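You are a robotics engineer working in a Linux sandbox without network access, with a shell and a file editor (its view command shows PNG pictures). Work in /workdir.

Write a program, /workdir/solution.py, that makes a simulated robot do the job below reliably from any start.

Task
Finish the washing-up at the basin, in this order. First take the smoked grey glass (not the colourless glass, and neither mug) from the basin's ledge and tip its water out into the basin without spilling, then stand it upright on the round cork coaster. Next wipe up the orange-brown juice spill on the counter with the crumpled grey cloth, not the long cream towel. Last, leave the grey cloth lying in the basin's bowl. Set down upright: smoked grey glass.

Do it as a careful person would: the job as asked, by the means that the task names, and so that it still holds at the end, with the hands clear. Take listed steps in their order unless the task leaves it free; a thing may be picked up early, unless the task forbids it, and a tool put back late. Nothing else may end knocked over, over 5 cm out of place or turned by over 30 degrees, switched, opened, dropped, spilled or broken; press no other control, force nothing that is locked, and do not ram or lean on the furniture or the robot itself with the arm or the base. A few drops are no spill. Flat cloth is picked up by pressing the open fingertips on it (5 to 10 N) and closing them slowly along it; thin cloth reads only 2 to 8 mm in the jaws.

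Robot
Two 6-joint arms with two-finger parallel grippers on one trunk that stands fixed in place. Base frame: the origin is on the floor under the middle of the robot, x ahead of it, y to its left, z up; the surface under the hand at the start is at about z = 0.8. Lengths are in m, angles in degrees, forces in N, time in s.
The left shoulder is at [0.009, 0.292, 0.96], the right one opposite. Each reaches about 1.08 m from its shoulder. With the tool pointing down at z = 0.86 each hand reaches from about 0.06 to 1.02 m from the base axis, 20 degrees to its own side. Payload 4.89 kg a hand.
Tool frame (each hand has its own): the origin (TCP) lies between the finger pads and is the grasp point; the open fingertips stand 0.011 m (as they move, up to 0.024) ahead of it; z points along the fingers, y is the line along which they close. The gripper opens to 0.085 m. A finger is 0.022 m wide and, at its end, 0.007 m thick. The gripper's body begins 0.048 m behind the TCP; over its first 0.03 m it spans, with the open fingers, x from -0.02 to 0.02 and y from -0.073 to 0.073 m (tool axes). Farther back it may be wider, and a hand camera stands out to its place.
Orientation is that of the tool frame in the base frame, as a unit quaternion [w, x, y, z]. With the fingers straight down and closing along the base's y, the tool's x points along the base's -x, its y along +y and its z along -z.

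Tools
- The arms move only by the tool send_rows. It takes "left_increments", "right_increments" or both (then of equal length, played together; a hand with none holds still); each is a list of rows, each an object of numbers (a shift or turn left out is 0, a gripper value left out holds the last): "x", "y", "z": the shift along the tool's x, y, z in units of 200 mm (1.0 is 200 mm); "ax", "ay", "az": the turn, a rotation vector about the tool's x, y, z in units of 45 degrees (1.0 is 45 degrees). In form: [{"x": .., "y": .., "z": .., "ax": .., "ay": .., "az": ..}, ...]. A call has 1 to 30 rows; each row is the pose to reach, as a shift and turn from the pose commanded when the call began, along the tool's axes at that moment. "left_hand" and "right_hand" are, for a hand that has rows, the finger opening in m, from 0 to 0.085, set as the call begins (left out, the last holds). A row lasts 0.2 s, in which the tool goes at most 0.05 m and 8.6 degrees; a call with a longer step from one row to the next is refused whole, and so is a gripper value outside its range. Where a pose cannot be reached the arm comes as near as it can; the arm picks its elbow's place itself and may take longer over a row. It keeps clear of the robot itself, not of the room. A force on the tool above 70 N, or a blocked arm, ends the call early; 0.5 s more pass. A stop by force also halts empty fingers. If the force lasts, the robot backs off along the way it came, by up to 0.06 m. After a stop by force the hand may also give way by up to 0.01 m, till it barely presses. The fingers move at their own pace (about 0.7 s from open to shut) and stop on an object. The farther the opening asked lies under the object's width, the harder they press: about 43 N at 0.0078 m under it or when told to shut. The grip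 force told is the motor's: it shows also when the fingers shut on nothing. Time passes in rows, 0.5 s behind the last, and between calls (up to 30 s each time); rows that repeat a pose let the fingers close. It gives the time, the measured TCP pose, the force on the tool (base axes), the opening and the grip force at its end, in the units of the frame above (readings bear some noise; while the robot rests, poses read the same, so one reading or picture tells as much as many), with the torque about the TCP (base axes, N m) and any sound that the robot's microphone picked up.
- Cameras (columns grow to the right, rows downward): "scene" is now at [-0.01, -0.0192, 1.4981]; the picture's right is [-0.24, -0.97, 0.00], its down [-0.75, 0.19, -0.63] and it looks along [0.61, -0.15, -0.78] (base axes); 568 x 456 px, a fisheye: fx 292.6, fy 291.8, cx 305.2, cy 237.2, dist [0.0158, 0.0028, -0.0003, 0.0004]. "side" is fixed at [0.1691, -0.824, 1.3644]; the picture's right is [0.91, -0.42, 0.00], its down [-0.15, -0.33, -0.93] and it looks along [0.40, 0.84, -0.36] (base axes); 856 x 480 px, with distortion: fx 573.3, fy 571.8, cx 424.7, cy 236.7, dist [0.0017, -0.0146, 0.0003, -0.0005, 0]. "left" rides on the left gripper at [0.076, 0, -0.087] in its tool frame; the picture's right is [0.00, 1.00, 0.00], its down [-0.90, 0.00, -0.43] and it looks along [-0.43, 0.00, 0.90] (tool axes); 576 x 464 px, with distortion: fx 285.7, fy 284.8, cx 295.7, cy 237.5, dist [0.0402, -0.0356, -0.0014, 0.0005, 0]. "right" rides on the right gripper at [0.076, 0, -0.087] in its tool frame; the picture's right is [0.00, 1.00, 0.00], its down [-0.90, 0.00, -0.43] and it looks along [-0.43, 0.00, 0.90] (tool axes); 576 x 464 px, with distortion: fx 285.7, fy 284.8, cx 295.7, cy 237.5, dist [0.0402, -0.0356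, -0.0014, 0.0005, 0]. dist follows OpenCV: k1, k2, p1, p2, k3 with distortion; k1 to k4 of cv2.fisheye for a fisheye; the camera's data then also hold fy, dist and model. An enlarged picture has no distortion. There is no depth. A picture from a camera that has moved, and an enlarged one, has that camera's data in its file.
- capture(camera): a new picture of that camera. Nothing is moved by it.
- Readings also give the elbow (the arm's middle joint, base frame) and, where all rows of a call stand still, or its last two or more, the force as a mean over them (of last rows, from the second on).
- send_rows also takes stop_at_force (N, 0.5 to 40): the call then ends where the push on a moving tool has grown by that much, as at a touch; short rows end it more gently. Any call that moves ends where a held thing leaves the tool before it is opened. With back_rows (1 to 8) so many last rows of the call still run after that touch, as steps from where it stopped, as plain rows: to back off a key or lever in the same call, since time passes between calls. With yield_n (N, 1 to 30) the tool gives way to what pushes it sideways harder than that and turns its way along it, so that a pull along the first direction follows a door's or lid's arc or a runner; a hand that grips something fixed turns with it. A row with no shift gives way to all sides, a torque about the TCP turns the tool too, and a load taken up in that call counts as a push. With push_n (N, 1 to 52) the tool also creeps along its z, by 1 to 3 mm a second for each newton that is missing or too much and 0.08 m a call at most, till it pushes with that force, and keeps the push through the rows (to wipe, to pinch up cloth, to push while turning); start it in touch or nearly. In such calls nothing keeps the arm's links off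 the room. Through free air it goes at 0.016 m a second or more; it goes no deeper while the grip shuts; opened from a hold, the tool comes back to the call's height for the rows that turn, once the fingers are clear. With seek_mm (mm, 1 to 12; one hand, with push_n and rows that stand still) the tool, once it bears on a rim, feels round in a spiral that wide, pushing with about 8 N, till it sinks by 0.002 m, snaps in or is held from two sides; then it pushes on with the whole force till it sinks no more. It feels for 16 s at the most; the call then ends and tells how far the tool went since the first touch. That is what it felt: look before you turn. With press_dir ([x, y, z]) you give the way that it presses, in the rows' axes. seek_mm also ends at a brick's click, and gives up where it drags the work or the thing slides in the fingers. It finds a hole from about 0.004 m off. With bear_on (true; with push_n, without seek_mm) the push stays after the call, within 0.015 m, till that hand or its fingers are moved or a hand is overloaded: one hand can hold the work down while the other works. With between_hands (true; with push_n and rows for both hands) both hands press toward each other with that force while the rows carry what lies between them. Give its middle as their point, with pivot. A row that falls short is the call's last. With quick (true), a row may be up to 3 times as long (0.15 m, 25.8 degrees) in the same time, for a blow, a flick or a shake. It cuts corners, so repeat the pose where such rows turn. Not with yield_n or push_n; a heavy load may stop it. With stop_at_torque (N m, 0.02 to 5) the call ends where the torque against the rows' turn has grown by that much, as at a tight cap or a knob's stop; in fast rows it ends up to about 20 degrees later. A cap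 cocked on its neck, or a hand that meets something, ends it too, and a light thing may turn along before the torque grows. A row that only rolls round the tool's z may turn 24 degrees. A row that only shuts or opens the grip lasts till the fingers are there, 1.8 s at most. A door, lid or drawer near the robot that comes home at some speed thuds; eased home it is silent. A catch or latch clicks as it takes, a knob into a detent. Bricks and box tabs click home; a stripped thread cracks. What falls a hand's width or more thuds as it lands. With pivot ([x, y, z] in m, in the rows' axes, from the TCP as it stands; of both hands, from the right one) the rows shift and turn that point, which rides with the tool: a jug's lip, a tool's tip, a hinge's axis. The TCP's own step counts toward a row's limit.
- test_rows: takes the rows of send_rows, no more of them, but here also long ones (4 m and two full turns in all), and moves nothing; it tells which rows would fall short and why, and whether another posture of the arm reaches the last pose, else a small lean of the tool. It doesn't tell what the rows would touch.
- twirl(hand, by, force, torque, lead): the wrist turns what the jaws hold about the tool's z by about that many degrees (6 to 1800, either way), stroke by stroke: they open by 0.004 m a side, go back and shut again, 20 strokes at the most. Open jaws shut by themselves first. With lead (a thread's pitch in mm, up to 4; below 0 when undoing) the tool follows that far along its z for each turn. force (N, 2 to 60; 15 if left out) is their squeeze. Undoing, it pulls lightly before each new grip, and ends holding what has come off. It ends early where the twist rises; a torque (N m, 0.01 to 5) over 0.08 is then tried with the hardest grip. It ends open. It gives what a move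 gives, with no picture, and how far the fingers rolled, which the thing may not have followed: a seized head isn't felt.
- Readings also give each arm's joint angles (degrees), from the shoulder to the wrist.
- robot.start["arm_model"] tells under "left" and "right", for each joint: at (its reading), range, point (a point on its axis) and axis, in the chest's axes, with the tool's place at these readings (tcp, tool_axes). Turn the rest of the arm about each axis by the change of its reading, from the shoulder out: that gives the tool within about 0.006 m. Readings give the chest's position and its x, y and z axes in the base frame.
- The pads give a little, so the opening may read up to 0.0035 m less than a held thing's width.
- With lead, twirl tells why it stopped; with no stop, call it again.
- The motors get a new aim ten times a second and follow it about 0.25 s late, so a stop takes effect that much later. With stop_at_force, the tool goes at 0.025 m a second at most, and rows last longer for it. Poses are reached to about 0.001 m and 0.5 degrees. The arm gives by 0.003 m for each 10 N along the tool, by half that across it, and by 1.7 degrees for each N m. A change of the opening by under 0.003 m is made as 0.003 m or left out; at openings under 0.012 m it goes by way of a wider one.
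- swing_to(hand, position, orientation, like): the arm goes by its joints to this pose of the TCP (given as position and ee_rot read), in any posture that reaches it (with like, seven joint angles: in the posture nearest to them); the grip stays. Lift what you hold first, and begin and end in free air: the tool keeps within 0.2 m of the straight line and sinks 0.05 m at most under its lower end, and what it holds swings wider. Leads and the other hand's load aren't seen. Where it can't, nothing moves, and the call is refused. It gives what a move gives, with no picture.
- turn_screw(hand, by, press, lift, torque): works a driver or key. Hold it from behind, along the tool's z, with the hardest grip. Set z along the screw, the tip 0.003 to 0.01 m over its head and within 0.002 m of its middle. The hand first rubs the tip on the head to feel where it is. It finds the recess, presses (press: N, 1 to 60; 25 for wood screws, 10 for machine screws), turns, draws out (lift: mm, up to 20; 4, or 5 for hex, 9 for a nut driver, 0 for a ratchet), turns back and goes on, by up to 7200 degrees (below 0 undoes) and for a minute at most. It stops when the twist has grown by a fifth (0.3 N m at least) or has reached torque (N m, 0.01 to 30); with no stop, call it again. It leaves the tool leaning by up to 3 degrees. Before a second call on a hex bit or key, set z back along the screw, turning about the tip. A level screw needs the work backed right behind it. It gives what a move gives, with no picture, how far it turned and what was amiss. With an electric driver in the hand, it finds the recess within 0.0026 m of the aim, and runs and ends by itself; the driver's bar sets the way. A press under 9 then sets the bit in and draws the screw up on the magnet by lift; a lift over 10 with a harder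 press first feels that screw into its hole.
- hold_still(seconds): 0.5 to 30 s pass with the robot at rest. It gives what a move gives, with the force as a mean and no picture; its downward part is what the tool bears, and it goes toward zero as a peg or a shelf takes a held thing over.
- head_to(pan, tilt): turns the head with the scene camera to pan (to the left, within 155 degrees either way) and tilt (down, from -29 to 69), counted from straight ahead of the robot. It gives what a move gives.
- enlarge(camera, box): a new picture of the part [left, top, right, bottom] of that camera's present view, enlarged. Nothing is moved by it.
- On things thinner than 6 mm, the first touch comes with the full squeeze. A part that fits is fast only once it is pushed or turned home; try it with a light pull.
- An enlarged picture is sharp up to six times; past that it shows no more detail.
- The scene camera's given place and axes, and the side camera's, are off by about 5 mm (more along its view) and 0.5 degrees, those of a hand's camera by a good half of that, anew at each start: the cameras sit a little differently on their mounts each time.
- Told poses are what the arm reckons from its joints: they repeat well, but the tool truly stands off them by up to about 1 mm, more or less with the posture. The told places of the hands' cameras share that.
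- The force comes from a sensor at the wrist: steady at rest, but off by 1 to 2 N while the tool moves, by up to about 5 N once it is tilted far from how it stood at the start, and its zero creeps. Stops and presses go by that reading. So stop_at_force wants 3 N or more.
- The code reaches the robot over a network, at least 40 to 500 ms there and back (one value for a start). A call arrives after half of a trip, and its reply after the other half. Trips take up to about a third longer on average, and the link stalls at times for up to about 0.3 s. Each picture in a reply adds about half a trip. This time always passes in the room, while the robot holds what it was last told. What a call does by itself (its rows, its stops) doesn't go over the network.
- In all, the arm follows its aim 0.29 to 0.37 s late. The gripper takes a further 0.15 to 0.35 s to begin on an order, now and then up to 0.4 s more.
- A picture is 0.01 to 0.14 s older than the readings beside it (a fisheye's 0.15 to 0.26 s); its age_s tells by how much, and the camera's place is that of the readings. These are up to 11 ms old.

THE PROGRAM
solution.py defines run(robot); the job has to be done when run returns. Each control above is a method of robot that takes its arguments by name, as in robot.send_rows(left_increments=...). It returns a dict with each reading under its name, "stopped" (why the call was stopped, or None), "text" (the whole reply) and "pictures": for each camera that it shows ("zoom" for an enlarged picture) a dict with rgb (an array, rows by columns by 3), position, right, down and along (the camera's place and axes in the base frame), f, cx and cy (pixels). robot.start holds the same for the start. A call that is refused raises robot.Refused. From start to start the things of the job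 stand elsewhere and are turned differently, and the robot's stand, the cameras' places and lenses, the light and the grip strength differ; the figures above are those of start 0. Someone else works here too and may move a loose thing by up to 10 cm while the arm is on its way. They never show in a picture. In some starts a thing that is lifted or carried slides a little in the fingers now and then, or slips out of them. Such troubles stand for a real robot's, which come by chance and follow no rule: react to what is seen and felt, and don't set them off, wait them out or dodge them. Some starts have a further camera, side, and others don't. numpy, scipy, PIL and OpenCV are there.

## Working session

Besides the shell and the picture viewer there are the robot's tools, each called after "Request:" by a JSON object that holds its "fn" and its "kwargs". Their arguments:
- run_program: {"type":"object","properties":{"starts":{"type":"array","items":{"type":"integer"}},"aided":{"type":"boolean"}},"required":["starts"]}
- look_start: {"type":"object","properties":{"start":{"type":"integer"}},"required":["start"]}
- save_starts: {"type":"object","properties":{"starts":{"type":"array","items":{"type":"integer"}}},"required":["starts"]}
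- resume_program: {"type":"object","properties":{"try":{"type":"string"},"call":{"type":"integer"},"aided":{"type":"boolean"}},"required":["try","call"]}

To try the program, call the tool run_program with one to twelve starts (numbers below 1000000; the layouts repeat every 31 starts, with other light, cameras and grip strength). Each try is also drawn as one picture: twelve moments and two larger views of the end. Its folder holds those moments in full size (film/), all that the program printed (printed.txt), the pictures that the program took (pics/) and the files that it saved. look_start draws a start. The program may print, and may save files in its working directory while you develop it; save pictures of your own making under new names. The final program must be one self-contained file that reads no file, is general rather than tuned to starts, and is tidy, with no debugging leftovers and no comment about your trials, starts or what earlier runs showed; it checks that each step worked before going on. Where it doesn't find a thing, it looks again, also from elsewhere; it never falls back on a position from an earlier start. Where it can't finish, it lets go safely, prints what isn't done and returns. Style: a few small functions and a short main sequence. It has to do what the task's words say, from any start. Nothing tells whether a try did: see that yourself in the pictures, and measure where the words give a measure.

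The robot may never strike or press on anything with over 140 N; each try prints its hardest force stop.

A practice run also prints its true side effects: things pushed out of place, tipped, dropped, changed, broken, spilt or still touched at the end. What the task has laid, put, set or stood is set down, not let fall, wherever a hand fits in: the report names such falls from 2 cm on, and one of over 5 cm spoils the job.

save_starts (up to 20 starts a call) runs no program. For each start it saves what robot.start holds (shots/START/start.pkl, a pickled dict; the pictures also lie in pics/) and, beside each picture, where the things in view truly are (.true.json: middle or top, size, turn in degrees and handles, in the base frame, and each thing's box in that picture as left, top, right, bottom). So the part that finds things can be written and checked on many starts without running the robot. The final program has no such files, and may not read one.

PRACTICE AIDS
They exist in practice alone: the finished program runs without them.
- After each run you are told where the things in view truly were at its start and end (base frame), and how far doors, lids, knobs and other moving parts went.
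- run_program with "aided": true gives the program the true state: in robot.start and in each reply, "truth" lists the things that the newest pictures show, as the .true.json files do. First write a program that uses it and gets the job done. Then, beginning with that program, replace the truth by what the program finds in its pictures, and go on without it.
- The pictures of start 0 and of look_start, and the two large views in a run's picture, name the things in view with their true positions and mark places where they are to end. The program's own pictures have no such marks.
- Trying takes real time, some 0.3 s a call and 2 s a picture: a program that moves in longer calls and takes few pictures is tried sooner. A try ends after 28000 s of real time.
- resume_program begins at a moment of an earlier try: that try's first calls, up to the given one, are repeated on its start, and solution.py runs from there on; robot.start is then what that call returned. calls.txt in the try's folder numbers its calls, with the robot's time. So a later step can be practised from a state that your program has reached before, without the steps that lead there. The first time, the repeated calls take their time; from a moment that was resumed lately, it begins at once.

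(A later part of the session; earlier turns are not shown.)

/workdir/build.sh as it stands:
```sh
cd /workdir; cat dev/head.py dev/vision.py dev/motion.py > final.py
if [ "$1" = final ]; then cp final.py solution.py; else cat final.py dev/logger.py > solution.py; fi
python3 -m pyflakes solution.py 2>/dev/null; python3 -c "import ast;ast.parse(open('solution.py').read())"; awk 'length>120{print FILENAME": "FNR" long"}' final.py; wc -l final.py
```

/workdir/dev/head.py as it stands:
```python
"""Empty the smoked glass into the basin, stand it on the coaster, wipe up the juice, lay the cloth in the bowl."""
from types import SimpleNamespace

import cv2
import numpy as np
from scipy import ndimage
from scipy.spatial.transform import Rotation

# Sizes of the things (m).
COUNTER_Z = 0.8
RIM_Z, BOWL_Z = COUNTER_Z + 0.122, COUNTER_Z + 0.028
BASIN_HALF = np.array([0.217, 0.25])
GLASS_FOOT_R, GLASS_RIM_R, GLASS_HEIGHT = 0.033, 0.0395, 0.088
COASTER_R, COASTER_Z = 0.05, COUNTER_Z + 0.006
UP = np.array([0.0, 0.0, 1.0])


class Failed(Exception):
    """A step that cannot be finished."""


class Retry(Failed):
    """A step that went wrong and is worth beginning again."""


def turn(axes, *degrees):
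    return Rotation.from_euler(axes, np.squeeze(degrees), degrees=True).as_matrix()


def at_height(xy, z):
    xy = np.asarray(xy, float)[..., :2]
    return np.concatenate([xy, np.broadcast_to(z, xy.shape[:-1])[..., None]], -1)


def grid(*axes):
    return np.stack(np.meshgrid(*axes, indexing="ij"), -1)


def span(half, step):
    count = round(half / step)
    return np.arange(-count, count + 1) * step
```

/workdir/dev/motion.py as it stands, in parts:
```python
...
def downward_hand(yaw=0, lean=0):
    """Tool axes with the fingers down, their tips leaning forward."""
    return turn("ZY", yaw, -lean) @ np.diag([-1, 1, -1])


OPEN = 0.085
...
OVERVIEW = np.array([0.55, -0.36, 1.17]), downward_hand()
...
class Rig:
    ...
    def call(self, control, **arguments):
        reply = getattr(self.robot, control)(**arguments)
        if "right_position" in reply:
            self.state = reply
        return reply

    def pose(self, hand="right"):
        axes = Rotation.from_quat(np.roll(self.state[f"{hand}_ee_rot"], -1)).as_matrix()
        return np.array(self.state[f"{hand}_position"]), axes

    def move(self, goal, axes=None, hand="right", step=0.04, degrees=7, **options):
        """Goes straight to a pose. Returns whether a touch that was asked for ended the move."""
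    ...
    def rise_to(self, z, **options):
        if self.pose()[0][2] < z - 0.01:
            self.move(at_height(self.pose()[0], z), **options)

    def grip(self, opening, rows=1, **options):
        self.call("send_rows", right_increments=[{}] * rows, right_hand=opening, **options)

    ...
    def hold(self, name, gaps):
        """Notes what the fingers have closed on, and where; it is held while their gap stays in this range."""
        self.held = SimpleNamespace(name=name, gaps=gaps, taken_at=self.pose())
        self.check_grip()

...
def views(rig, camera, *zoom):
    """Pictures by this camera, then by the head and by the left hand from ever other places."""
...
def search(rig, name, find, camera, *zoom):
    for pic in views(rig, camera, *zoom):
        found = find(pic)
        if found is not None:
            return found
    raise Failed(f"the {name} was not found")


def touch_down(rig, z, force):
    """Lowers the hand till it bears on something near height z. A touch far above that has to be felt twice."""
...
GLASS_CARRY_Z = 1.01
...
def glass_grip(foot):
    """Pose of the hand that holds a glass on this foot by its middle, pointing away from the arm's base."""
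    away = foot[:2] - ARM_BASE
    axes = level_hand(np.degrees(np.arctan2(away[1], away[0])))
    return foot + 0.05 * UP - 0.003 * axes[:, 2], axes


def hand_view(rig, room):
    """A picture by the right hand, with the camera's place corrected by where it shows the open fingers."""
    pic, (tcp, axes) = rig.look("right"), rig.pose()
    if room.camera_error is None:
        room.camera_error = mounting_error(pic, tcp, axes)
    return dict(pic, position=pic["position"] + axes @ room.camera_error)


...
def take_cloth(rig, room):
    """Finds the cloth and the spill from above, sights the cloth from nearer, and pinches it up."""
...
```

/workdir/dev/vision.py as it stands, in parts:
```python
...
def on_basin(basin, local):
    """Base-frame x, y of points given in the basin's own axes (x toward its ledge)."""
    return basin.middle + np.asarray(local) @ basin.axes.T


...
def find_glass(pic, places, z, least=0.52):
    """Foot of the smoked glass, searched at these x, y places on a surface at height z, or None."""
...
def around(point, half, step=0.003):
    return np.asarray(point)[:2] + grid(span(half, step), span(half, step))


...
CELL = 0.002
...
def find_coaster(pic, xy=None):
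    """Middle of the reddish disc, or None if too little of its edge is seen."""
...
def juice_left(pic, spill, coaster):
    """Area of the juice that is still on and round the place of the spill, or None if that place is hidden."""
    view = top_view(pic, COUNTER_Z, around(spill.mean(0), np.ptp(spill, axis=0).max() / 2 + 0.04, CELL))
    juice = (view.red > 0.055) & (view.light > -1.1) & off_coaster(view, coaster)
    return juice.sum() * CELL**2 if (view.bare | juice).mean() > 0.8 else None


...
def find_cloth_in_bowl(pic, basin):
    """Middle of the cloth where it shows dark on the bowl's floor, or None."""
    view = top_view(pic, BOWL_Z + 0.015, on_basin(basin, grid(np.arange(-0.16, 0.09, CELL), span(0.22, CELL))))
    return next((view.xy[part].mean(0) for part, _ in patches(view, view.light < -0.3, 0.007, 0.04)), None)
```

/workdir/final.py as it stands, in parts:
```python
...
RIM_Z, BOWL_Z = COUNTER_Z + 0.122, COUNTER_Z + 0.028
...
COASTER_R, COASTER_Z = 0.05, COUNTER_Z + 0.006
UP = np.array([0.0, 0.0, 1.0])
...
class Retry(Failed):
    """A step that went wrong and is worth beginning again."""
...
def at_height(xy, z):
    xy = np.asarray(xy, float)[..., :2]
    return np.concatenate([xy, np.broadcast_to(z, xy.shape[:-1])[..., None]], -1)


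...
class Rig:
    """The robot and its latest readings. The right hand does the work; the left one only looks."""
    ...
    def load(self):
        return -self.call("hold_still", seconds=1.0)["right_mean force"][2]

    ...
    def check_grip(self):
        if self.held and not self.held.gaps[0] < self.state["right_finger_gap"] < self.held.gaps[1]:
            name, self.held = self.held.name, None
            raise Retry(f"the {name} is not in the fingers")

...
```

```bash
cd /workdir && cat dev/motion.py && cat dev/logger.py && cat dev/summ.py
```

```text
# ---------------------------------------------------------------- moving the robot

def level_hand(yaw, pitch=5, roll=0):
    """Tool axes with the fingers nearly level and the camera on top."""
    return turn("ZY", yaw, pitch) @ np.array([[0, 0, 1], [0, -1, 0], [1, 0, 0]]) @ turn("z", roll)


def downward_hand(yaw=0, lean=0):
    """Tool axes with the fingers down, their tips leaning forward."""
    return turn("ZY", yaw, -lean) @ np.diag([-1, 1, -1])


OPEN = 0.085
ARM_BASE = np.array([0.06, -0.42])
LOOKOUT = np.array([0.47, 0.3, 1.34]), downward_hand(0, -15)
OVERVIEW = np.array([0.55, -0.36, 1.17]), downward_hand()
LEVEL_READY = np.array([0.64, -0.2, 1.17]), level_hand(20, 15)
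# Poses and joint angles that lead from the right arm's fingers-down posture to its fingers-level posture.
WRIST_FLIP = [(*OVERVIEW, [-7, -1, 0, 87, 86, 90, -7]),
              (np.array([0.46, -0.06, 1.27]), level_hand(105, 15, -40), [0, 0, 0, 88, 44, 21, 4]),
              (*LEVEL_READY, [1, 0, 0, 98, -8, -72, -5])]


class Rig:
    """The robot and its latest readings. The right hand does the work; the left one only looks."""

    def __init__(self, robot):
        self.robot, self.state = robot, robot.start
        self.held = None

    def call(self, control, **arguments):
        reply = getattr(self.robot, control)(**arguments)
        if "right_position" in reply:
            self.state = reply
        return reply

    def pose(self, hand="right"):
        axes = Rotation.from_quat(np.roll(self.state[f"{hand}_ee_rot"], -1)).as_matrix()
        return np.array(self.state[f"{hand}_position"]), axes

    def move(self, goal, axes=None, hand="right", step=0.04, degrees=7, **options):
        """Goes straight to a pose. Returns whether a touch that was asked for ended the move."""
        axes = self.pose(hand)[1] if axes is None else axes
        count = np.inf
        while count > 28:
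            tcp, start = self.pose(hand)
            shift, spin = start.T @ (goal - tcp), np.degrees(Rotation.from_matrix(start.T @ axes).as_rotvec())
            count = int(max(np.linalg.norm(shift) / step, np.linalg.norm(spin) / degrees)) + 1
            shares = np.minimum(np.arange(1, min(count, 28) + 2), min(count, 28)) / count
            rows = [dict(zip(("x", "y", "z", "ax", "ay", "az"), (share * np.r_[shift / 0.2, spin / 45]).tolist()))
                    for share in shares]
            stopped = self.call("send_rows", **{f"{hand}_increments": rows}, **options)["stopped"]
            self.check_grip()
            if stopped and "stop_at_force" in options:
                return True
            if stopped:
                raise Retry(stopped)
            if np.linalg.norm(tcp + start @ shift * shares[-1] - self.pose(hand)[0]) > 0.025:
                raise Retry("the arm fell short of its goal")
        return False

    def rise_to(self, z, **options):
        if self.pose()[0][2] < z - 0.01:
            self.move(at_height(self.pose()[0], z), **options)

    def grip(self, opening, rows=1, **options):
        self.call("send_rows", right_increments=[{}] * rows, right_hand=opening, **options)

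    def load(self):
        return -self.call("hold_still", seconds=1.0)["right_mean force"][2]

    def hold(self, name, gaps):
        """Notes what the fingers have closed on, and where; it is held while their gap stays in this range."""
        self.held = SimpleNamespace(name=name, gaps=gaps, taken_at=self.pose())
        self.check_grip()

    def check_grip(self):
        if self.held and not self.held.gaps[0] < self.state["right_finger_gap"] < self.held.gaps[1]:
            name, self.held = self.held.name, None
            raise Retry(f"the {name} is not in the fingers")

    def flip_wrist(self, level):
        """Swings the empty right hand to its fingers-level or its fingers-down posture, unless it is in that one."""
        if level == (self.state["right_joint angles"][5] < 0):
            return
        first, *rest = WRIST_FLIP if level else WRIST_FLIP[::-1]
        self.rise_to(1.05)
        self.move(*first[:2])
        for position, axes, joints in rest:
            self.call("swing_to", hand="right", position=position.tolist(), like=joints,
                      orientation=np.roll(Rotation.from_matrix(axes).as_quat(), 1).tolist())

    def look(self, camera, point=None, half=0.3):
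        """A new picture; if a point is given and in view, enlarged to show about half metres round it."""
        pic = self.call("capture", camera=camera)["pictures"][camera]
        if point is None:
            return pic
        middle, size = project(pic, point), pic["f"] * half / np.linalg.norm(point - pic["position"])
        box = np.clip([middle - size, middle + size], 0, pic["rgb"].shape[1::-1]).astype(int)
        if (box[1] - box[0]).min() < 20:
            return pic
        return self.call("enlarge", camera=camera, box=box.ravel().tolist())["pictures"]["zoom"]


def views(rig, camera, *zoom):
    """Pictures by this camera, then by the head and by the left hand from ever other places."""
    yield rig.look(camera, *zoom)
    for pan, tilt, shift in ((5, 50, (0, 0, 0)), (-20, 45, (0.1, -0.12, 0)), (15, 38, (-0.05, 0.1, -0.06))):
        rig.call("head_to", pan=pan, tilt=tilt)
        yield rig.look("scene", *zoom)
        rig.move(LOOKOUT[0] + shift, LOOKOUT[1], hand="left")
        pic = rig.look("left", *zoom)
        rig.move(*LOOKOUT, hand="left")
        yield pic


def search(rig, name, find, camera, *zoom):
    for pic in views(rig, camera, *zoom):
        found = find(pic)
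        if found is not None:
            return found
    raise Failed(f"the {name} was not found")


def touch_down(rig, z, force):
    """Lowers the hand till it bears on something near height z. A touch far above that has to be felt twice."""
    rig.move(at_height(rig.pose()[0], z + 0.035), step=0.02)
    for _ in range(2):
        if not rig.move(at_height(rig.pose()[0], z - 0.03), step=0.004, stop_at_force=force):
            raise Retry("no surface was felt")
        if rig.pose()[0][2] < z + 0.01:
            return


def set_down(rig, z, opening=OPEN):
    """Lowers what is held till it rests, opens the fingers and draws them back."""
    touch_down(rig, z, 4)
    rig.held = None
    rig.grip(opening, rows=3)
    tcp, axes = rig.pose()
    rig.move(tcp - 0.08 * axes[:, 2], step=0.015)


def let_go(rig):
    """Puts what is held back where it was taken from, and lifts the hand clear."""
    if rig.held:
        place, axes = rig.held.taken_at
        before = place - 0.13 * axes[:, 2]
        rig.rise_to(1.07, step=0.02)
        rig.move(at_height(before, 1.07), axes, step=0.03)
        rig.move(before + 0.02 * UP, step=0.02)
        rig.move(place + 0.035 * UP, step=0.015)
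        set_down(rig, place[2])
    rig.rise_to(1.07)


# ---------------------------------------------------------------- the glass

GLASS_CARRY_Z = 1.01
STANDOFF = 0.075


def survey(rig):
    """Moves both hands out of the head's view and finds the basin and the smoked glass on its ledge."""
    rig.move(*LOOKOUT, hand="left")
    rig.move(*OVERVIEW)
    rig.call("head_to", pan=0, tilt=45)
    basin = search(rig, "basin", find_basin, "scene")
    ledge = on_basin(basin, grid(np.arange(0.115, 0.215, 0.003), span(BASIN_HALF[1], 0.003)))
    glass = search(rig, "smoked glass", lambda pic: find_glass(pic, ledge, RIM_Z, 0.67),
                   "scene", at_height(on_basin(basin, (0.15, 0)), RIM_Z))
    return SimpleNamespace(basin=basin, glass=glass, coaster=None, cloth=None, spill=None, camera_error=None)


def over_basin(basin, point, margin=0.0):
    return (np.abs((point[:2] - basin.middle) @ basin.axes) < BASIN_HALF + margin).all()


def glass_grip(foot):
    """Pose of the hand that holds a glass on this foot by its middle, pointing away from the arm's base."""
    away = foot[:2] - ARM_BASE
    axes = level_hand(np.degrees(np.arctan2(away[1], away[0])))
    return foot + 0.05 * UP - 0.003 * axes[:, 2], axes


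def hand_view(rig, room):
    """A picture by the right hand, with the camera's place corrected by where it shows the open fingers."""
    pic, (tcp, axes) = rig.look("right"), rig.pose()
    if room.camera_error is None:
        room.camera_error = mounting_error(pic, tcp, axes)
    return dict(pic, position=pic["position"] + axes @ room.camera_error)


def sight_glass(rig, room, distance):
    """Brings the hand to this distance before the glass and finds it anew. Returns whether it was where expected."""
    expected, (tcp, axes) = room.glass, glass_grip(room.glass)
    post = tcp - distance * axes[:, 2] + 0.4 * (distance - STANDOFF) * UP
    rig.move(at_height(post, max(post[2], rig.pose()[0][2])), axes)
    rig.move(post, step=0.03)
    seen = find_glass(hand_view(rig, room), around(expected, 0.12), expected[2])
    room.glass = seen if seen is not None else search(
        rig, "smoked glass", lambda pic: find_glass(pic, around(expected, 0.15), expected[2], 0.67), "scene", expected)
    return seen is not None and np.linalg.norm(seen - expected) < 0.015


def take_glass(rig, room):
    """Sights the glass from ever nearer, closes on it, lifts it and draws it clear."""
    rig.flip_wrist(level=True)
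    rig.grip(OPEN)
    if np.linalg.norm(rig.pose()[0] - room.glass) > 0.3:
        sight_glass(rig, room, 0.2)
    if not any(sight_glass(rig, room, STANDOFF) for _ in range(4)):
        raise Retry("the glass was not seen twice at one place")
    tcp, axes = glass_grip(room.glass)
    rig.move(tcp - STANDOFF * axes[:, 2], axes)
    if rig.move(tcp, step=0.02, stop_at_force=5):
        raise Retry("the hand met something on its way to the glass")
    rig.grip(0.0)
    rig.hold("glass", (0.064, 0.081))
    rig.move(tcp + 0.015 * UP - 0.01 * axes[:, 2], step=0.005)
    if over_basin(room.basin, room.glass, 0.03):
        rig.move(tcp + 0.02 * UP - 0.13 * axes[:, 2], step=0.015)


def pour(rig, room):
    """Tips the glass well past level over the bowl; a second time if it was not felt to get lighter."""
    spot, upright = at_height(on_basin(room.basin, (-0.036, -0.06)), 0.99), rig.pose()[1]
    if not over_basin(room.basin, rig.pose()[0], 0.1):
        rig.rise_to(GLASS_CARRY_Z, step=0.015)
    rig.move(spot, step=0.015)
    weight = rig.load()
    for _ in range(2):
        rig.move(spot, upright @ turn("z", -120), degrees=3)
        tipped = rig.call("hold_still", seconds=1.5) and rig.pose()[1][2, 0] < -0.3
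        rig.move(spot, upright)
        if not tipped:
            raise Retry("the glass did not tip far enough")
        if rig.load() < weight - 0.2:
            return


def stand_on_coaster(rig, room):
    """Carries the glass to the coaster, looking for that again on the way, sets it down and checks its place."""
    rig.rise_to(GLASS_CARRY_Z, step=0.02)
    coaster = search(rig, "coaster", find_coaster, "left")
    way = coaster - rig.pose()[0][:2]
    if np.linalg.norm(way) > 0.2:
        tcp, axes = glass_grip(at_height(coaster - 0.15 * way / np.linalg.norm(way), COASTER_Z))
        rig.move(at_height(tcp, GLASS_CARRY_Z), axes, step=0.03)
        coaster = search(rig, "coaster", find_coaster, "left")
    room.glass = at_height(coaster, COASTER_Z)
    tcp, axes = glass_grip(room.glass)
    rig.move(at_height(tcp, GLASS_CARRY_Z), axes, step=0.03)
    set_down(rig, tcp[2])
    pic = hand_view(rig, room)
    foot = find_glass(pic, around(coaster, 0.02), COASTER_Z, 0.45)
    room.coaster = find_coaster(pic, around(coaster, 0.2, CELL))
    if room.coaster is None:
        room.coaster = search(rig, "coaster", find_coaster, "left")
    if foot is None or np.linalg.norm(foot[:2] - room.coaster) > 0.017:
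        raise Retry("the glass does not stand on the coaster")


# ---------------------------------------------------------------- the cloth

CLOTH_CARRY_Z = 0.98


def within_room(room, point):
    """The nearest x, y at which the downward hand keeps clear of the glass and of the basin's walls."""
    places = around(point, 0.15, 0.002).reshape(-1, 2)
    outside = np.abs((places - room.basin.middle) @ room.basin.axes) - BASIN_HALF
    free = (outside > (0.07, 0.095)).any(1) & (np.linalg.norm(places - room.coaster, axis=1) > 0.13)
    return places[np.where(free, np.linalg.norm(places - point[:2], axis=1), np.inf).argmin()]


def take_cloth(rig, room):
    """Finds the cloth and the spill from above, sights the cloth from nearer, and pinches it up."""
    rig.flip_wrist(level=False)
    rig.grip(OPEN)
    rig.rise_to(1.07)
    rig.move(*OVERVIEW)
    if room.spill is None:
        room.spill = search(rig, "spill", lambda pic: find_spill(pic, room.coaster), "right")
    cloth = search(rig, "grey cloth", lambda pic: find_cloth(pic, room.coaster), "right")
    for z in (1.0, 0.92, 0.92, 0.92):
        rig.move(at_height(within_room(room, cloth), z), step=0.03)
        seen = find_cloth(rig.look("right"), room.coaster, around(cloth, 0.25, CELL))
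        if seen is None:
            raise Retry("the cloth is not under the hand")
        expected, cloth = cloth, seen
        if z < 1 and np.linalg.norm(cloth - expected) < 0.02:
            break
    room.cloth = within_room(room, cloth)
    rig.move(at_height(room.cloth, 0.92))
    touch_down(rig, COUNTER_Z + 0.025, 5)
    for opening in (0.06, 0.04, 0.02, 0.0):
        rig.grip(opening, rows=3, push_n=6)
    rig.hold("cloth", (0.0015, 0.05))
    rig.rise_to(CLOTH_CARRY_Z, step=0.02)


def lanes(spill, across):
    """Corners of a zigzag over the spill, with its lanes side by side along this axis."""
    low, high = spill.min(0), spill.max(0)
    ends, corners = [low[1 - across] - 0.015, high[1 - across] + 0.015], []
    for lane in np.linspace(low[across] + 0.005, high[across] - 0.005, int((high - low)[across] / 0.025) + 1):
        corners += [np.insert([end], across, lane) for end in ends]
        ends.reverse()
    return corners


def wipe_spill(rig, room):
    """Wipes the spill lengthwise and crosswise, and again while juice is seen."""
    middle = room.spill.mean(0)
    for _ in range(3):
        rig.rise_to(CLOTH_CARRY_Z, step=0.02)
        rig.move(at_height(within_room(room, middle), CLOTH_CARRY_Z), downward_hand(), step=0.03)
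        touch_down(rig, COUNTER_Z + 0.035, 5)
        for corner in lanes(room.spill, 1) + lanes(room.spill, 0) + [middle]:
            rig.move(at_height(within_room(room, corner), rig.pose()[0][2]), downward_hand(), step=0.012, push_n=8)
        rig.rise_to(CLOTH_CARRY_Z, step=0.02)
        rig.move(at_height(within_room(room, middle + (0.16, -0.12)), CLOTH_CARRY_Z + 0.02), step=0.03)
        left = search(rig, "wiped place", lambda pic: juice_left(pic, room.spill, room.coaster),
                      "scene", at_height(middle, COUNTER_Z), 0.15)
        if left < 3e-5:
            return
    raise Failed("juice is left on the counter")


def lay_in_bowl(rig, room):
    """Lays the cloth on the bowl's floor beside the plug, takes the hand away and checks that it lies there."""
    spot = on_basin(room.basin, (-0.04, -0.06))
    rig.rise_to(1.09, step=0.02)
    rig.move(at_height(spot, 1.09), downward_hand(30, 20), step=0.03)
    set_down(rig, BOWL_Z + 0.04, opening=0.06)
    rig.rise_to(1.09, step=0.02)
    rig.move(*OVERVIEW)
    search(rig, "cloth in the bowl", lambda pic: find_cloth_in_bowl(pic, room.basin), "scene", at_height(spot, BOWL_Z))


# ---------------------------------------------------------------- the job

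STEPS = [("empty the smoked glass into the basin", take_glass, pour),
         ("stand the glass on the coaster", take_glass, stand_on_coaster),
         ("wipe up the juice", take_cloth, wipe_spill),
         ("lay the cloth in the bowl", take_cloth, lay_in_bowl)]


def carry_out(rig, room, take, step):
    """Does a step with its thing in the hand, taking that anew whenever it was missed or lost."""
    for tries_left in reversed(range(4)):
        try:
            if not rig.held:
                take(rig, room)
            return step(rig, room)
        except (Retry, rig.robot.Refused):
            if not tries_left:
                raise


def run(robot):
    rig, to_do = Rig(robot), list(STEPS)
    try:
        room = survey(rig)
        while to_do:
            carry_out(rig, room, *to_do[0][1:])
            to_do.pop(0)
    except (Failed, robot.Refused) as trouble:
        print(f"Not done: {'; '.join(name for name, *_ in to_do)} ({trouble}).")
        try:
            let_go(rig)
        except (Failed, robot.Refused) as trouble:
            print(f"The hand could not be cleared ({trouble}).")


# ---- development logging (not part of the final program)
import pickle as _pk
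_log = open("log.txt", "w", buffering=1)
_n = [0, 0]
def _fmt(v):
    if v is None or isinstance(v, (bool, np.bool_)): return str(v)
    if isinstance(v, SimpleNamespace): return "middle %s score %.2f" % (v.middle.round(3), v.score)
    v = np.asarray(v)
    return "n=%d cm2 mean %s ptp %s" % (len(v) * 0.04, v.mean(0).round(3), np.ptp(v, axis=0).round(3)) if v.ndim == 2 else str(v.round(5 if v.ndim == 0 else 4))
def _wrap(name):
    f = globals()[name]
    def g(*a, **k):
        out = f(*a, **k); print("    >", name, _fmt(out), file=_log); return out
    globals()[name] = g
for _name in ("find_basin", "find_glass", "find_coaster", "find_spill", "find_cloth", "find_cloth_in_bowl", "juice_left", "mounting_error"): _wrap(_name)
_call = Rig.call
def _logged(self, control, **a):
    _n[0] += 1
    try:
        r = _call(self, control, **a)
    except Exception as e:
        print(_n[0], control, "REFUSED", e, file=_log); print("REFUSED", control, str(e)[:80]); raise
    s = self.state
    opt = {k: (len(v) if k.endswith("increments") else v) for k, v in a.items() if k not in ("orientation", "like", "position")}
    if control in ("capture", "enlarge"):
        pic = next(iter(r["pictures"].values())); _n[1] += 1
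        _pk.dump(dict(pic=pic, state={k: v for k, v in s.items() if k not in ("pictures", "arm_model")}, truth=r.get("truth")), open("p%03d.pkl" % _n[0], "wb"))
        print(_n[0], control, opt, file=_log)
    else:
        print(_n[0], "t", s["t"], control, *opt.values(), s["right_position"], "F", s.get("right_mean force", s["right_force"]), "gap", s["right_finger_gap"], s["right_grip_force"],
              (r["stopped"] or "")[:150], r.get("sound") or "", "SHORT" if "reach" in r["text"] else "", file=_log)
    return r
Rig.call = _logged
def _init(self, why):
    Exception.__init__(self, why); print("!!", type(self).__name__, why, file=_log); print("!!", _n[0], type(self).__name__, why[:100])
Failed.__init__ = _init
import sys,glob,re,os,pickle,numpy as np
sys.path.insert(0,'/workdir/dev');from mont import mont,load
runs=sorted(glob.glob(f'/workdir/runs/{sys.argv[1]}_start*'),key=lambda r:int(r.split('start')[1]))
ims=[];lab=[]
for r in runs:
    L=open(r+'/log.txt').read().split('\n')
    w=[float(re.search(r'F \[[^,]*,[^,]*, ([^\]]*)\]',l)[1]) for l in L if 'hold_still 1.0' in l]
    stops=[(float(re.search(r'\[[^,]*,[^,]*, ([^\]]*)\] F',l)[1]),re.search(r'gap (\S+) (\S+)',l).groups()) for l in L if 'stopped' in l]
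    g=[l.split('> ')[1] for l in L if '> find_glass' in l];c=[l.split('coaster ')[1] for l in L if '> find_coaster' in l]
    print(r.split('_')[-1],'dW',np.round(np.diff(w),2),'touch',[s[0] for s in stops],'gap',[s[1][0] for s in stops if float(s[1][0])<0.084],stops[0][1][1] if stops else '','juice',[l.split()[-1] for l in L if 'juice_left' in l],'none',sum('None' in l and '>' in l for l in L),'short',sum('SHORT' in l for l in L),[l[:60] for l in L if l.startswith('!!')],{s for l in L for s in re.findall(r'thud|click|crack|clink',l)} or '')
    def before(key,k=0):
        i=[i for i,l in enumerate(L) if key in l]
        if not i:return None
        j=i[-1]
        while not L[j][:1].isdigit():j-=1
        return f'{r}/p{int(L[j].split()[0]):03d}.pkl'
    for key in('> find_glass','> juice_left','> find_cloth_in_bowl'):
        f=before(key)
        if f and os.path.exists(f): ims.append(load(f).resize((300,270)));lab.append(r.split('_')[-1])
mont(ims,'/workdir/pics/a.png',9,200,lab,0.8)
```

```bash
cd /workdir && cp dev/motion.py dev/motion_v007.py && cp dev/vision.py dev/vision_v007.py && python3 - <<'E'
import re
m=open('dev/motion.py').read()
def rep(a,b):
    global m
    assert m.count(a)==1,(a,m.count(a))
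    m=m.replace(a,b)
rep("rig.move(at_height(rig.pose()[0], z + 0.035), step=0.02)","rig.move(at_height(rig.pose()[0], z + 0.045), step=0.02)")
rep('rig.hold("glass", (0.064, 0.081))','rig.hold("glass", (0.06, 0.081))')
rep('''    spot, upright = at_height(on_basin(room.basin, (-0.036, -0.06)), 0.99), rig.pose()[1]
''','''    spot, upright = at_height(on_basin(room.basin, (-0.036, -0.06)), 0.99), rig.held.taken_at[1]
''')
rep('''    rig.move(spot, step=0.015)
    weight''','''    rig.move(spot, upright, step=0.015)
    weight''')
rep('''        tipped = rig.call("hold_still", seconds=1.5) and rig.pose()[1][2, 0] < -0.3
''','''        rig.call("hold_still", seconds=1.5)
        tipped = rig.pose()[1][2, 0] < -0.3
''')
rep('''    touch_down(rig, z, 4)
    rig.held = None
    rig.grip(opening, rows=3)
    tcp, axes = rig.pose()
    rig.move(tcp - 0.08 * axes[:, 2], step=0.015)
''','''    touch_down(rig, z, 4)
    draw_back(rig, opening)
''')
rep('''def set_down(rig, z, opening=OPEN):
    """Lowers what is held till it rests, opens the fingers and draws them back."""
''','''def draw_back(rig, opening=OPEN):
    """Opens the fingers and draws them back from what lies between them."""
    rig.held = None
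    rig.grip(opening, rows=3)
    tcp, axes = rig.pose()
    rig.move(tcp - 0.08 * axes[:, 2], step=0.015)


def set_down(rig, z, opening=OPEN):
    """Lowers what is held till it rests, and only then lets go of it."""
''')
rep('''        rig.move(place + 0.035 * UP, step=0.015)
        set_down(rig, place[2])
''','''        rig.move(place + 0.045 * UP, step=0.015)
        touch_down(rig, place[2], 4)
    draw_back(rig)
''')
rep('''def stand_on_coaster(rig, room):
    """Carries the glass to the coaster, looking for that again on the way, sets it down and checks its place."""
    rig.rise_to(GLASS_CARRY_Z, step=0.02)
    coaster = search(rig, "coaster", find_coaster, "left")
    way = coaster - rig.pose()[0][:2]
    if np.linalg.norm(way) > 0.2:
        tcp, axes = glass_grip(at_height(coaster - 0.15 * way / np.linalg.norm(way), COASTER_Z))
        rig.move(at_height(tcp, GLASS_CARRY_Z), axes, step=0.03)
        coaster = search(rig, "coaster", find_coaster, "left")
    room.glass = at_height(coaster, COASTER_Z)
    tcp, axes = glass_grip(room.glass)
    rig.move(at_height(tcp, GLASS_CARRY_Z), axes, step=0.03)
    set_down(rig, tcp[2])
    pic = hand_view(rig, room)
    foot = find_glass(pic, around(coaster, 0.02), COASTER_Z, 0.45)
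    room.coaster = find_coaster(pic, around(coaster, 0.2, CELL))
''','''def carry_above(rig, xy):
    tcp, axes = glass_grip(at_height(xy, COASTER_Z))
    rig.move(at_height(tcp, GLASS_CARRY_Z), axes, step=0.03)
    return tcp[2]


def stand_on_coaster(rig, room):
    """Carries the glass to the coaster, looking for that again on the way, sets it down and checks its place."""
    rig.rise_to(GLASS_CARRY_Z, step=0.02)
    coaster = room.coaster
    if coaster is None:
        coaster = search(rig, "coaster", find_coaster, "left")
        way = coaster - rig.pose()[0][:2]
        carry_above(rig, coaster - way * min(1, 0.15 / np.linalg.norm(way)))
        coaster = search(rig, "coaster", find_coaster, "left")
    room.glass = at_height(coaster, COASTER_Z)
    set_down(rig, carry_above(rig, coaster))
    pic = hand_view(rig, room)
    foot = find_glass(pic, around(coaster, 0.02), COASTER_Z, 0.45)
    room.coaster = find_coaster(pic, around(coaster, 0.2, CELL))
''')
rep('''    middle = room.spill.mean(0)
    for _ in range(3):
        rig.rise_to''','''    for _ in range(3):
        middle = room.spill.mean(0)
        rig.rise_to''')
rep('''        if left < 3e-5:
            return
''','''        if len(left) * CELL**2 < 3e-5:
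            return
        room.spill = np.vstack([room.spill, left])
''')
rep('''def lay_in_bowl(rig, room):
    """Lays the cloth on the bowl's floor beside the plug, takes the hand away and checks that it lies there."""
    spot = on_basin(room.basin, (-0.04, -0.06))
    rig.rise_to(1.09, step=0.02)
    rig.move(at_height(spot, 1.09), downward_hand(30, 20), step=0.03)
    set_down(rig, BOWL_Z + 0.04, opening=0.06)
    rig.rise_to(1.09, step=0.02)
    rig.move(*OVERVIEW)
    search(rig, "cloth in the bowl", lambda pic: find_cloth_in_bowl(pic, room.basin), "scene", at_height(spot, BOWL_Z))
''','''def cloth_in_bowl(rig, room):
    """Takes the hand away and looks whether the cloth lies in the bowl."""
    rig.rise_to(1.09, step=0.02)
    rig.move(*OVERVIEW)
    pics = views(rig, "scene", at_height(on_basin(room.basin, LAYING_SPOT), BOWL_Z))
    return any(find_cloth_in_bowl(pic, room.basin) is not None for pic in pics)


def recover_cloth(rig, room):
    if not cloth_in_bowl(rig, room):
        take_cloth(rig, room)


def lay_in_bowl(rig, room):
    """Lays the cloth on the bowl's floor beside the plug, and checks that it lies there."""
    if rig.held:
        rig.rise_to(1.09, step=0.02)
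        rig.move(at_height(on_basin(room.basin, LAYING_SPOT), 1.09), downward_hand(30, 20), step=0.03)
        set_down(rig, BOWL_Z + 0.04, opening=0.06)
    if not cloth_in_bowl(rig, room):
        raise Retry("the cloth is not seen in the bowl")
''')
rep('CLOTH_CARRY_Z = 0.98\n','CLOTH_CARRY_Z = 0.98\nLAYING_SPOT = (-0.04, -0.06)\n')
rep('("lay the cloth in the bowl", take_cloth, lay_in_bowl)','("lay the cloth in the bowl", recover_cloth, lay_in_bowl)')
open('dev/motion.py','w').write(m)
m=open('dev/vision.py').read()
rep('''"""Area of the juice that is still on and round the place of the spill, or None if that place is hidden."""''','''"""Points on and round the place of the spill that still show juice, or None if that place is hidden."""''')
rep("return juice.sum() * CELL**2 if","return view.xy[juice] if")
open('dev/vision.py','w').write(m)
m=open('dev/logger.py').read()
rep('''    return "n=%d cm2''','''    if v.size == 0: return "0"
    return "n=%d cm2''')
open('dev/logger.py','w').write(m)
E
sh build.sh; ls runs | tail -15; cat runs/007_start31/log.txt | cut -c1-170
```

```text
646 final.py
006_start17
006_start26
006_start9
007_start31
007_start33
007_start34
007_start37
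007_start39
007_start41
007_start43
007_start46
007_start50
007_start51
007_start52
007_start53
1 t 2.3 send_rows 7 [0.4876, -0.2769, 1.2302] F [0.0, 0.0, 0.4] gap 0.0851 0.2   
2 t 4.3 send_rows 5 [0.5499, -0.3602, 1.1702] F [-0.8, 0.2, -0.9] gap 0.0851 0.1   
3 t 5.8 head_to 0 45 [0.5497, -0.36, 1.1704] F [-0.5, -0.7, -0.5] gap 0.0851 0.0   
4 capture {'camera': 'scene'}
    > find_basin middle [0.84  0.048] score 0.86
5 capture {'camera': 'scene'}
6 enlarge {'camera': 'scene', 'box': [216, 86, 369, 238]}
    > find_glass [ 1.029 -0.132  0.922]
7 t 10.1 send_rows 2 [0.5497, -0.36, 1.1704] F [-0.5, -0.7, -0.6] gap 0.0851 0.2   
8 t 12.7 swing_to right [0.4602, -0.0603, 1.27] F [2.1, 2.3, 1.6] gap 0.0851 0.0   
9 t 15.7 swing_to right [0.6398, -0.2002, 1.17] F [0.4, -0.5, 2.1] gap 0.0851 0.0   
10 t 16.9 send_rows 1 0.085 [0.6398, -0.1998, 1.1701] F [0.2, -0.24, 1.98] gap 0.0851 0.1   
11 t 19.1 send_rows 6 [0.8358, -0.1896, 1.1694] F [0.2, 0.0, 1.9] gap 0.0851 0.0   
12 t 21.3 send_rows 6 [0.8349, -0.1893, 1.0405] F [-0.8, -0.9, 2.0] gap 0.0851 0.0   
13 capture {'camera': 'right'}
    > mounting_error [ 0.0009 -0.0015  0.0006]
    > find_glass [ 1.0056 -0.1244  0.922 ]
14 t 24.1 send_rows 4 [0.9312, -0.147, 1.0407] F [0.5, -0.5, 2.5] gap 0.0851 0.0   
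15 t 25.9 send_rows 4 [0.9315, -0.1473, 0.979] F [-0.3, -0.6, 2.0] gap 0.0851 0.0   
16 capture {'camera': 'right'}
    > find_glass [ 1.005  -0.1236  0.922 ]
17 t 28.2 send_rows 2 [0.9305, -0.1471, 0.9783] F [-0.5, -0.3, 1.3] gap 0.0851 0.2   
18 t 32.4 send_rows 5 5 [1.0023, -0.1249, 0.9724] F [-0.4, -0.1, 2.4] gap 0.0851 0.1   
19 t 34.7 send_rows 1 0.0 [1.0022, -0.1249, 0.9723] F [-0.56, -0.05, 2.29] gap 0.0748 37.2   
20 t 36.7 send_rows 5 [0.9935, -0.1267, 0.9882] F [0.6, 0.1, -0.5] gap 0.0748 37.8   
21 t 39.7 send_rows 10 [0.8784, -0.1639, 1.0038] F [0.3, -0.2, -0.3] gap 0.0748 37.2   
22 t 43.3 send_rows 13 [0.8032, -0.0114, 0.9892] F [0.0, -0.6, -1.2] gap 0.0736 34.1   
23 t 45.2 hold_still 1.0 [0.8032, -0.0115, 0.9893] F [-0.1, -0.53, -1.07] gap 0.0736 33.7   
24 t 52.2 send_rows 29 [0.804, -0.012, 0.9901] F [-0.6, 0.1, 0.3] gap 0.0736 33.8   
25 t 56.0 send_rows 14 [0.8041, -0.0119, 0.99] F [-0.2, 0.1, 0.5] gap 0.0736 33.7   
26 t 58.4 hold_still 1.5 [0.8042, -0.012, 0.9901] F [-0.18, -0.09, 0.53] gap 0.0736 33.4   
27 t 63.3 send_rows 19 [0.8038, -0.0122, 0.9898] F [-0.2, 0.1, 0.6] gap 0.0736 33.4   
28 t 65.2 hold_still 1.0 [0.8038, -0.0122, 0.9897] F [-0.19, 0.19, 0.7] gap 0.0736 33.4   
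29 t 66.8 send_rows 3 [0.8039, -0.0121, 1.0099] F [0.1, -0.4, -0.2] gap 0.0736 33.6   
30 capture {'camera': 'left'}
    > find_coaster [0.3812 0.3324]
31 t 71.9 send_rows 15 [0.4959, 0.2356, 1.0091] F [1.1, 1.0, 1.5] gap 0.0736 33.6   
32 capture {'camera': 'left'}
    > find_coaster [0.381 0.332]
33 t 75.3 send_rows 6 [0.3802, 0.3289, 1.0102] F [1.7, 1.7, 1.2] gap 0.0736 33.1   
34 t 77.7 send_rows 7 [0.3801, 0.3294, 0.8912] F [1.9, 1.6, 1.4] gap 0.0736 34.2   
35 t 80.9 send_rows 18 4 [0.3807, 0.3301, 0.8558] F [0.9, 1.5, 5.2] gap 0.0736 33.9 stopped in row 11 (right hand): the force on the tool changed by as much as was asked;
36 t 82.9 send_rows 3 0.085 [0.3806, 0.3301, 0.8558] F [0.84, 1.19, 4.13] gap 0.0848 0.1   
37 t 85.3 send_rows 7 [0.3488, 0.2564, 0.8629] F [1.3, 1.3, 2.9] gap 0.0848 0.1   
38 capture {'camera': 'right'}
    > find_glass [0.3814 0.3322 0.806 ]
    > find_coaster [0.376 0.331]
39 t 88.3 send_rows 6 [0.348, 0.2555, 1.0498] F [1.2, 1.0, 2.3] gap 0.0848 0.0   
40 t 92.3 send_rows 15 [0.6406, -0.2002, 1.1684] F [0.5, -0.5, 2.0] gap 0.0848 0.1   
41 t 95.3 swing_to right [0.4599, -0.0598, 1.2705] F [1.2, 2.3, 2.3] gap 0.0848 0.0   
42 t 97.8 swing_to right [0.5507, -0.3599, 1.17] F [-0.9, -0.5, -0.6] gap 0.0848 0.0   
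43 t 99.1 send_rows 1 0.085 [0.5506, -0.3597, 1.1701] F [-0.82, -0.53, -0.6] gap 0.0848 0.1   
44 t 100.5 send_rows 2 [0.5492, -0.3598, 1.1702] F [0.0, -0.1, -0.1] gap 0.0848 0.0   
45 capture {'camera': 'right'}
    > find_spill n=31 cm2 mean [ 0.473 -0.243] ptp [0.07  0.084]
46 capture {'camera': 'right'}
    > find_cloth [ 0.6828 -0.3307]
47 t 105.0 send_rows 9 [0.6842, -0.3325, 0.9999] F [-0.3, -0.4, 0.2] gap 0.0848 0.0   
48 capture {'camera': 'right'}
    > find_cloth [ 0.6858 -0.331 ]
49 t 107.7 send_rows 4 [0.6852, -0.3311, 0.9204] F [-0.5, -0.1, 0.2] gap 0.0848 0.0   
50 capture {'camera': 'right'}
    > find_cloth [ 0.6865 -0.3312]
51 t 109.8 send_rows 2 [0.6863, -0.3313, 0.9194] F [-0.3, -0.3, 0.1] gap 0.0848 0.1   
52 t 111.6 send_rows 4 [0.6865, -0.3314, 0.8606] F [0.0, -0.2, 0.0] gap 0.0848 0.0   
53 t 114.9 send_rows 18 5 [0.6874, -0.332, 0.8241] F [-0.7, 0.6, 2.0] gap 0.0851 0.7 stopped in row 12 (right hand): the force on the tool changed by as much as was asked
54 t 117.3 send_rows 3 0.06 6 [0.6874, -0.332, 0.8285] F [-0.88, -1.88, 8.62] gap 0.0608 2.9   
55 t 119.8 send_rows 3 0.04 6 [0.687, -0.3321, 0.8328] F [0.33, -1.8, 7.45] gap 0.04 2.0   
56 t 122.2 send_rows 3 0.02 6 [0.6871, -0.3324, 0.8347] F [-0.35, -2.07, 7.16] gap 0.0216 4.7   
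57 t 125.0 send_rows 3 0.0 6 [0.6871, -0.3317, 0.835] F [0.01, -1.23, 6.45] gap 0.0129 35.1   
58 t 127.8 send_rows 9 [0.6858, -0.3329, 0.9774] F [-0.1, 0.0, -0.7] gap 0.0123 33.4   
59 t 130.6 send_rows 9 [0.4727, -0.2437, 0.9798] F [0.6, -0.4, 0.2] gap 0.0123 33.6   
60 t 133.1 send_rows 7 [0.4731, -0.2439, 0.8701] F [0.1, -1.0, 0.1] gap 0.0123 33.3   
61 t 136.1 send_rows 18 5 [0.4735, -0.2437, 0.8399] F [0.4, -0.1, 2.1] gap 0.0123 33.6 stopped in row 11 (right hand): the force on the tool changed by as much as was ask
62 t 138.5 send_rows 7 8 [0.4235, -0.2865, 0.8375] F [1.8, 1.3, 6.2] gap 0.0123 33.9   
63 t 141.6 send_rows 10 8 [0.5214, -0.2866, 0.8366] F [-3.8, 0.1, 8.9] gap 0.0123 33.5   
64 t 143.4 send_rows 4 8 [0.5236, -0.2648, 0.8366] F [-0.8, -2.5, 8.0] gap 0.0123 32.9   
65 t 146.4 send_rows 10 8 [0.4238, -0.2601, 0.8366] F [3.8, 0.0, 8.2] gap 0.0123 33.0   
66 t 148.0 send_rows 3 8 [0.4222, -0.2383, 0.8365] F [0.9, -2.5, 7.6] gap 0.0123 34.0   
67 t 151.2 send_rows 10 8 [0.5218, -0.2373, 0.8363] F [-3.3, -0.4, 8.3] gap 0.0123 33.8   
68 t 153.0 send_rows 4 8 [0.5243, -0.2141, 0.8367] F [-0.9, -3.3, 7.8] gap 0.0123 33.6   
69 t 156.0 send_rows 10 8 [0.424, -0.213, 0.8365] F [3.0, 0.2, 8.9] gap 0.0123 33.5   
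70 t 158.9 send_rows 9 8 [0.4416, -0.3059, 0.8359] F [-0.4, 2.8, 9.1] gap 0.0123 33.0   
71 t 162.1 send_rows 11 8 [0.4431, -0.1943, 0.836] F [0.5, -3.4, 7.9] gap 0.0123 33.3   
72 t 163.9 send_rows 4 8 [0.4719, -0.1924, 0.8358] F [-3.2, 0.0, 9.1] gap 0.0123 33.8   
73 t 167.1 send_rows 11 8 [0.4729, -0.306, 0.8357] F [0.1, 2.6, 8.9] gap 0.0123 33.1   
74 t 169.1 send_rows 4 8 [0.5025, -0.3081, 0.8356] F [-2.5, -0.1, 8.6] gap 0.0123 33.4   
75 t 172.2 send_rows 11 8 [0.503, -0.1939, 0.8355] F [0.3, -2.8, 8.2] gap 0.0123 33.8   
76 t 174.5 send_rows 6 8 [0.4735, -0.2419, 0.8357] F [1.0, 2.3, 8.4] gap 0.0123 33.7   
77 t 177.3 send_rows 9 [0.4728, -0.2422, 0.9774] F [-0.1, -0.9, -0.2] gap 0.0123 33.7   
78 t 179.9 send_rows 8 [0.6329, -0.3646, 0.9997] F [0.6, 0.4, -0.1] gap 0.0123 33.3   
79 capture {'camera': 'scene'}
80 enlarge {'camera': 'scene', 'box': [337, 242, 436, 341]}
    > juice_left 0.0
81 t 183.4 send_rows 6 [0.6324, -0.3647, 1.0901] F [-0.4, 1.0, -0.7] gap 0.0123 32.9   
82 t 187.4 send_rows 15 [0.801, -0.0117, 1.0903] F [0.6, -0.1, 0.3] gap 0.0123 32.4   
83 t 190.6 send_rows 11 [0.8011, -0.0118, 0.9028] F [1.0, -0.2, 1.3] gap 0.0123 32.6   
84 t 193.7 send_rows 18 4 [0.802, -0.0118, 0.8734] F [0.8, 0.6, 3.2] gap 0.0123 32.6 stopped in row 11 (right hand): the force on the tool changed by as much as was asked
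85 t 196.3 send_rows 3 0.06 [0.8019, -0.0116, 0.8724] F [0.24, -0.13, 1.57] gap 0.0605 0.0   
86 t 198.7 send_rows 7 [0.7777, -0.0257, 0.9475] F [0.1, -1.1, 1.3] gap 0.0605 0.0   
87 t 201.6 send_rows 9 [0.7772, -0.0256, 1.0899] F [0.0, -0.9, 0.3] gap 0.0605 0.1   
88 t 205.0 send_rows 12 [0.5503, -0.3597, 1.17] F [-0.3, 0.2, -0.3] gap 0.0605 0.0   
89 capture {'camera': 'scene'}
90 enlarge {'camera': 'scene', 'box': [225, 128, 392, 295]}
    > find_cloth_in_bowl [ 0.8204 -0.0077]
```

```bash
cd /workdir && ls shots | wc -l && python3 - <<'E'
import pickle
t={}
for s,f in ((0,'coaster_edge'),(1,'coaster_off'),(4,'glass_drop'),(5,'cloth_carry'),(7,'cloth_wipe'),(9,'cloth_bowl'),(11,'offsets'),(13,'no_coaster'),(14,'juice_stays')):
    st=pickle.load(open(f'shots/{s}/start.pkl','rb'))
    t[tuple(round(v,2) for v in st['right_position'])]=f
print(t)
open('dev/faults.py','w').write('''
# ---- development: recovery tests
_T=%r
_run=run
def run(robot):
    key=min(_T,key=lambda k:np.linalg.norm(np.array(k)-robot.start["right_position"]))
    F=_T[key];print("FAULT",F);G=globals();cnt={}
    def once(k,n=1):
        cnt[k]=cnt.get(k,0)+1;return cnt[k]<=n
    def lose(rig,dz=0.0):
        held,rig.held=rig.held,None
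        rig.grip(0.07,rows=4)
        if dz: _move(rig,rig.pose()[0]+dz*UP,step=0.02)
        rig.grip(0.0);rig.held=held
    _move=Rig.move;fc=find_coaster;fcl=find_cloth;sv=survey;jl=juice_left
    if F in("coaster_edge","coaster_off"):
        def f(pic,xy=None):
            c=fc(pic,xy)
            return c+((0.05,-0.025) if F=="coaster_edge" else (0.06,-0.075)) if xy is None and once("c",2) else c
        G["find_coaster"]=f
    if F=="no_coaster": G["find_coaster"]=lambda *a:None
    if F=="juice_stays": G["juice_left"]=lambda pic,spill,c:spill[:20]
    if F=="offsets":
        def s(rig):
            room=sv(rig);room.glass=room.glass+(0,-0.09,0);return room
        G["survey"]=s
        def f(pic,c,xy=None):
            v=fcl(pic,c,xy)
            return v+(-0.06,0.08) if v is not None and once("c",2) else v
        G["find_cloth"]=f
    def mv(rig,goal,*a,**k):
        out=_move(rig,goal,*a,**k)
        name=rig.held and rig.held.name
        if F=="glass_drop" and name=="glass" and once("g"):
            rig.grip(OPEN,rows=3);rig.check_grip()
        if F=="cloth_carry" and name=="cloth" and not once("a") and once("b"):
            lose(rig);rig.check_grip()
        if F=="cloth_wipe" and name=="cloth" and "push_n" in k and not once("a",3) and once("b"):
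            lose(rig,0.05);rig.check_grip()
        if F=="cloth_bowl" and name=="cloth" and abs(goal[2]-1.09)<1e-6 and a and once("b"):
            lose(rig);rig.check_grip()
        return out
    Rig.move=mv
    _run(robot)
'''%t)
E
cat final.py dev/logger.py dev/faults.py > solution.py; python3 -m pyflakes solution.py
```

```text
31
{(0.52, -0.21, 1.2): 'coaster_edge', (0.35, -0.17, 1.29): 'coaster_off', (0.44, -0.17, 1.26): 'glass_drop', (0.37, -0.13, 1.27): 'cloth_carry', (0.53, -0.27, 1.23): 'cloth_wipe', (0.44, -0.17, 1.24): 'cloth_bowl', (0.44, -0.19, 1.23): 'offsets', (0.34, -0.18, 1.29): 'no_coaster', (0.43, -0.19, 1.26): 'juice_stays'}
python3.13: No module named pyflakes
```

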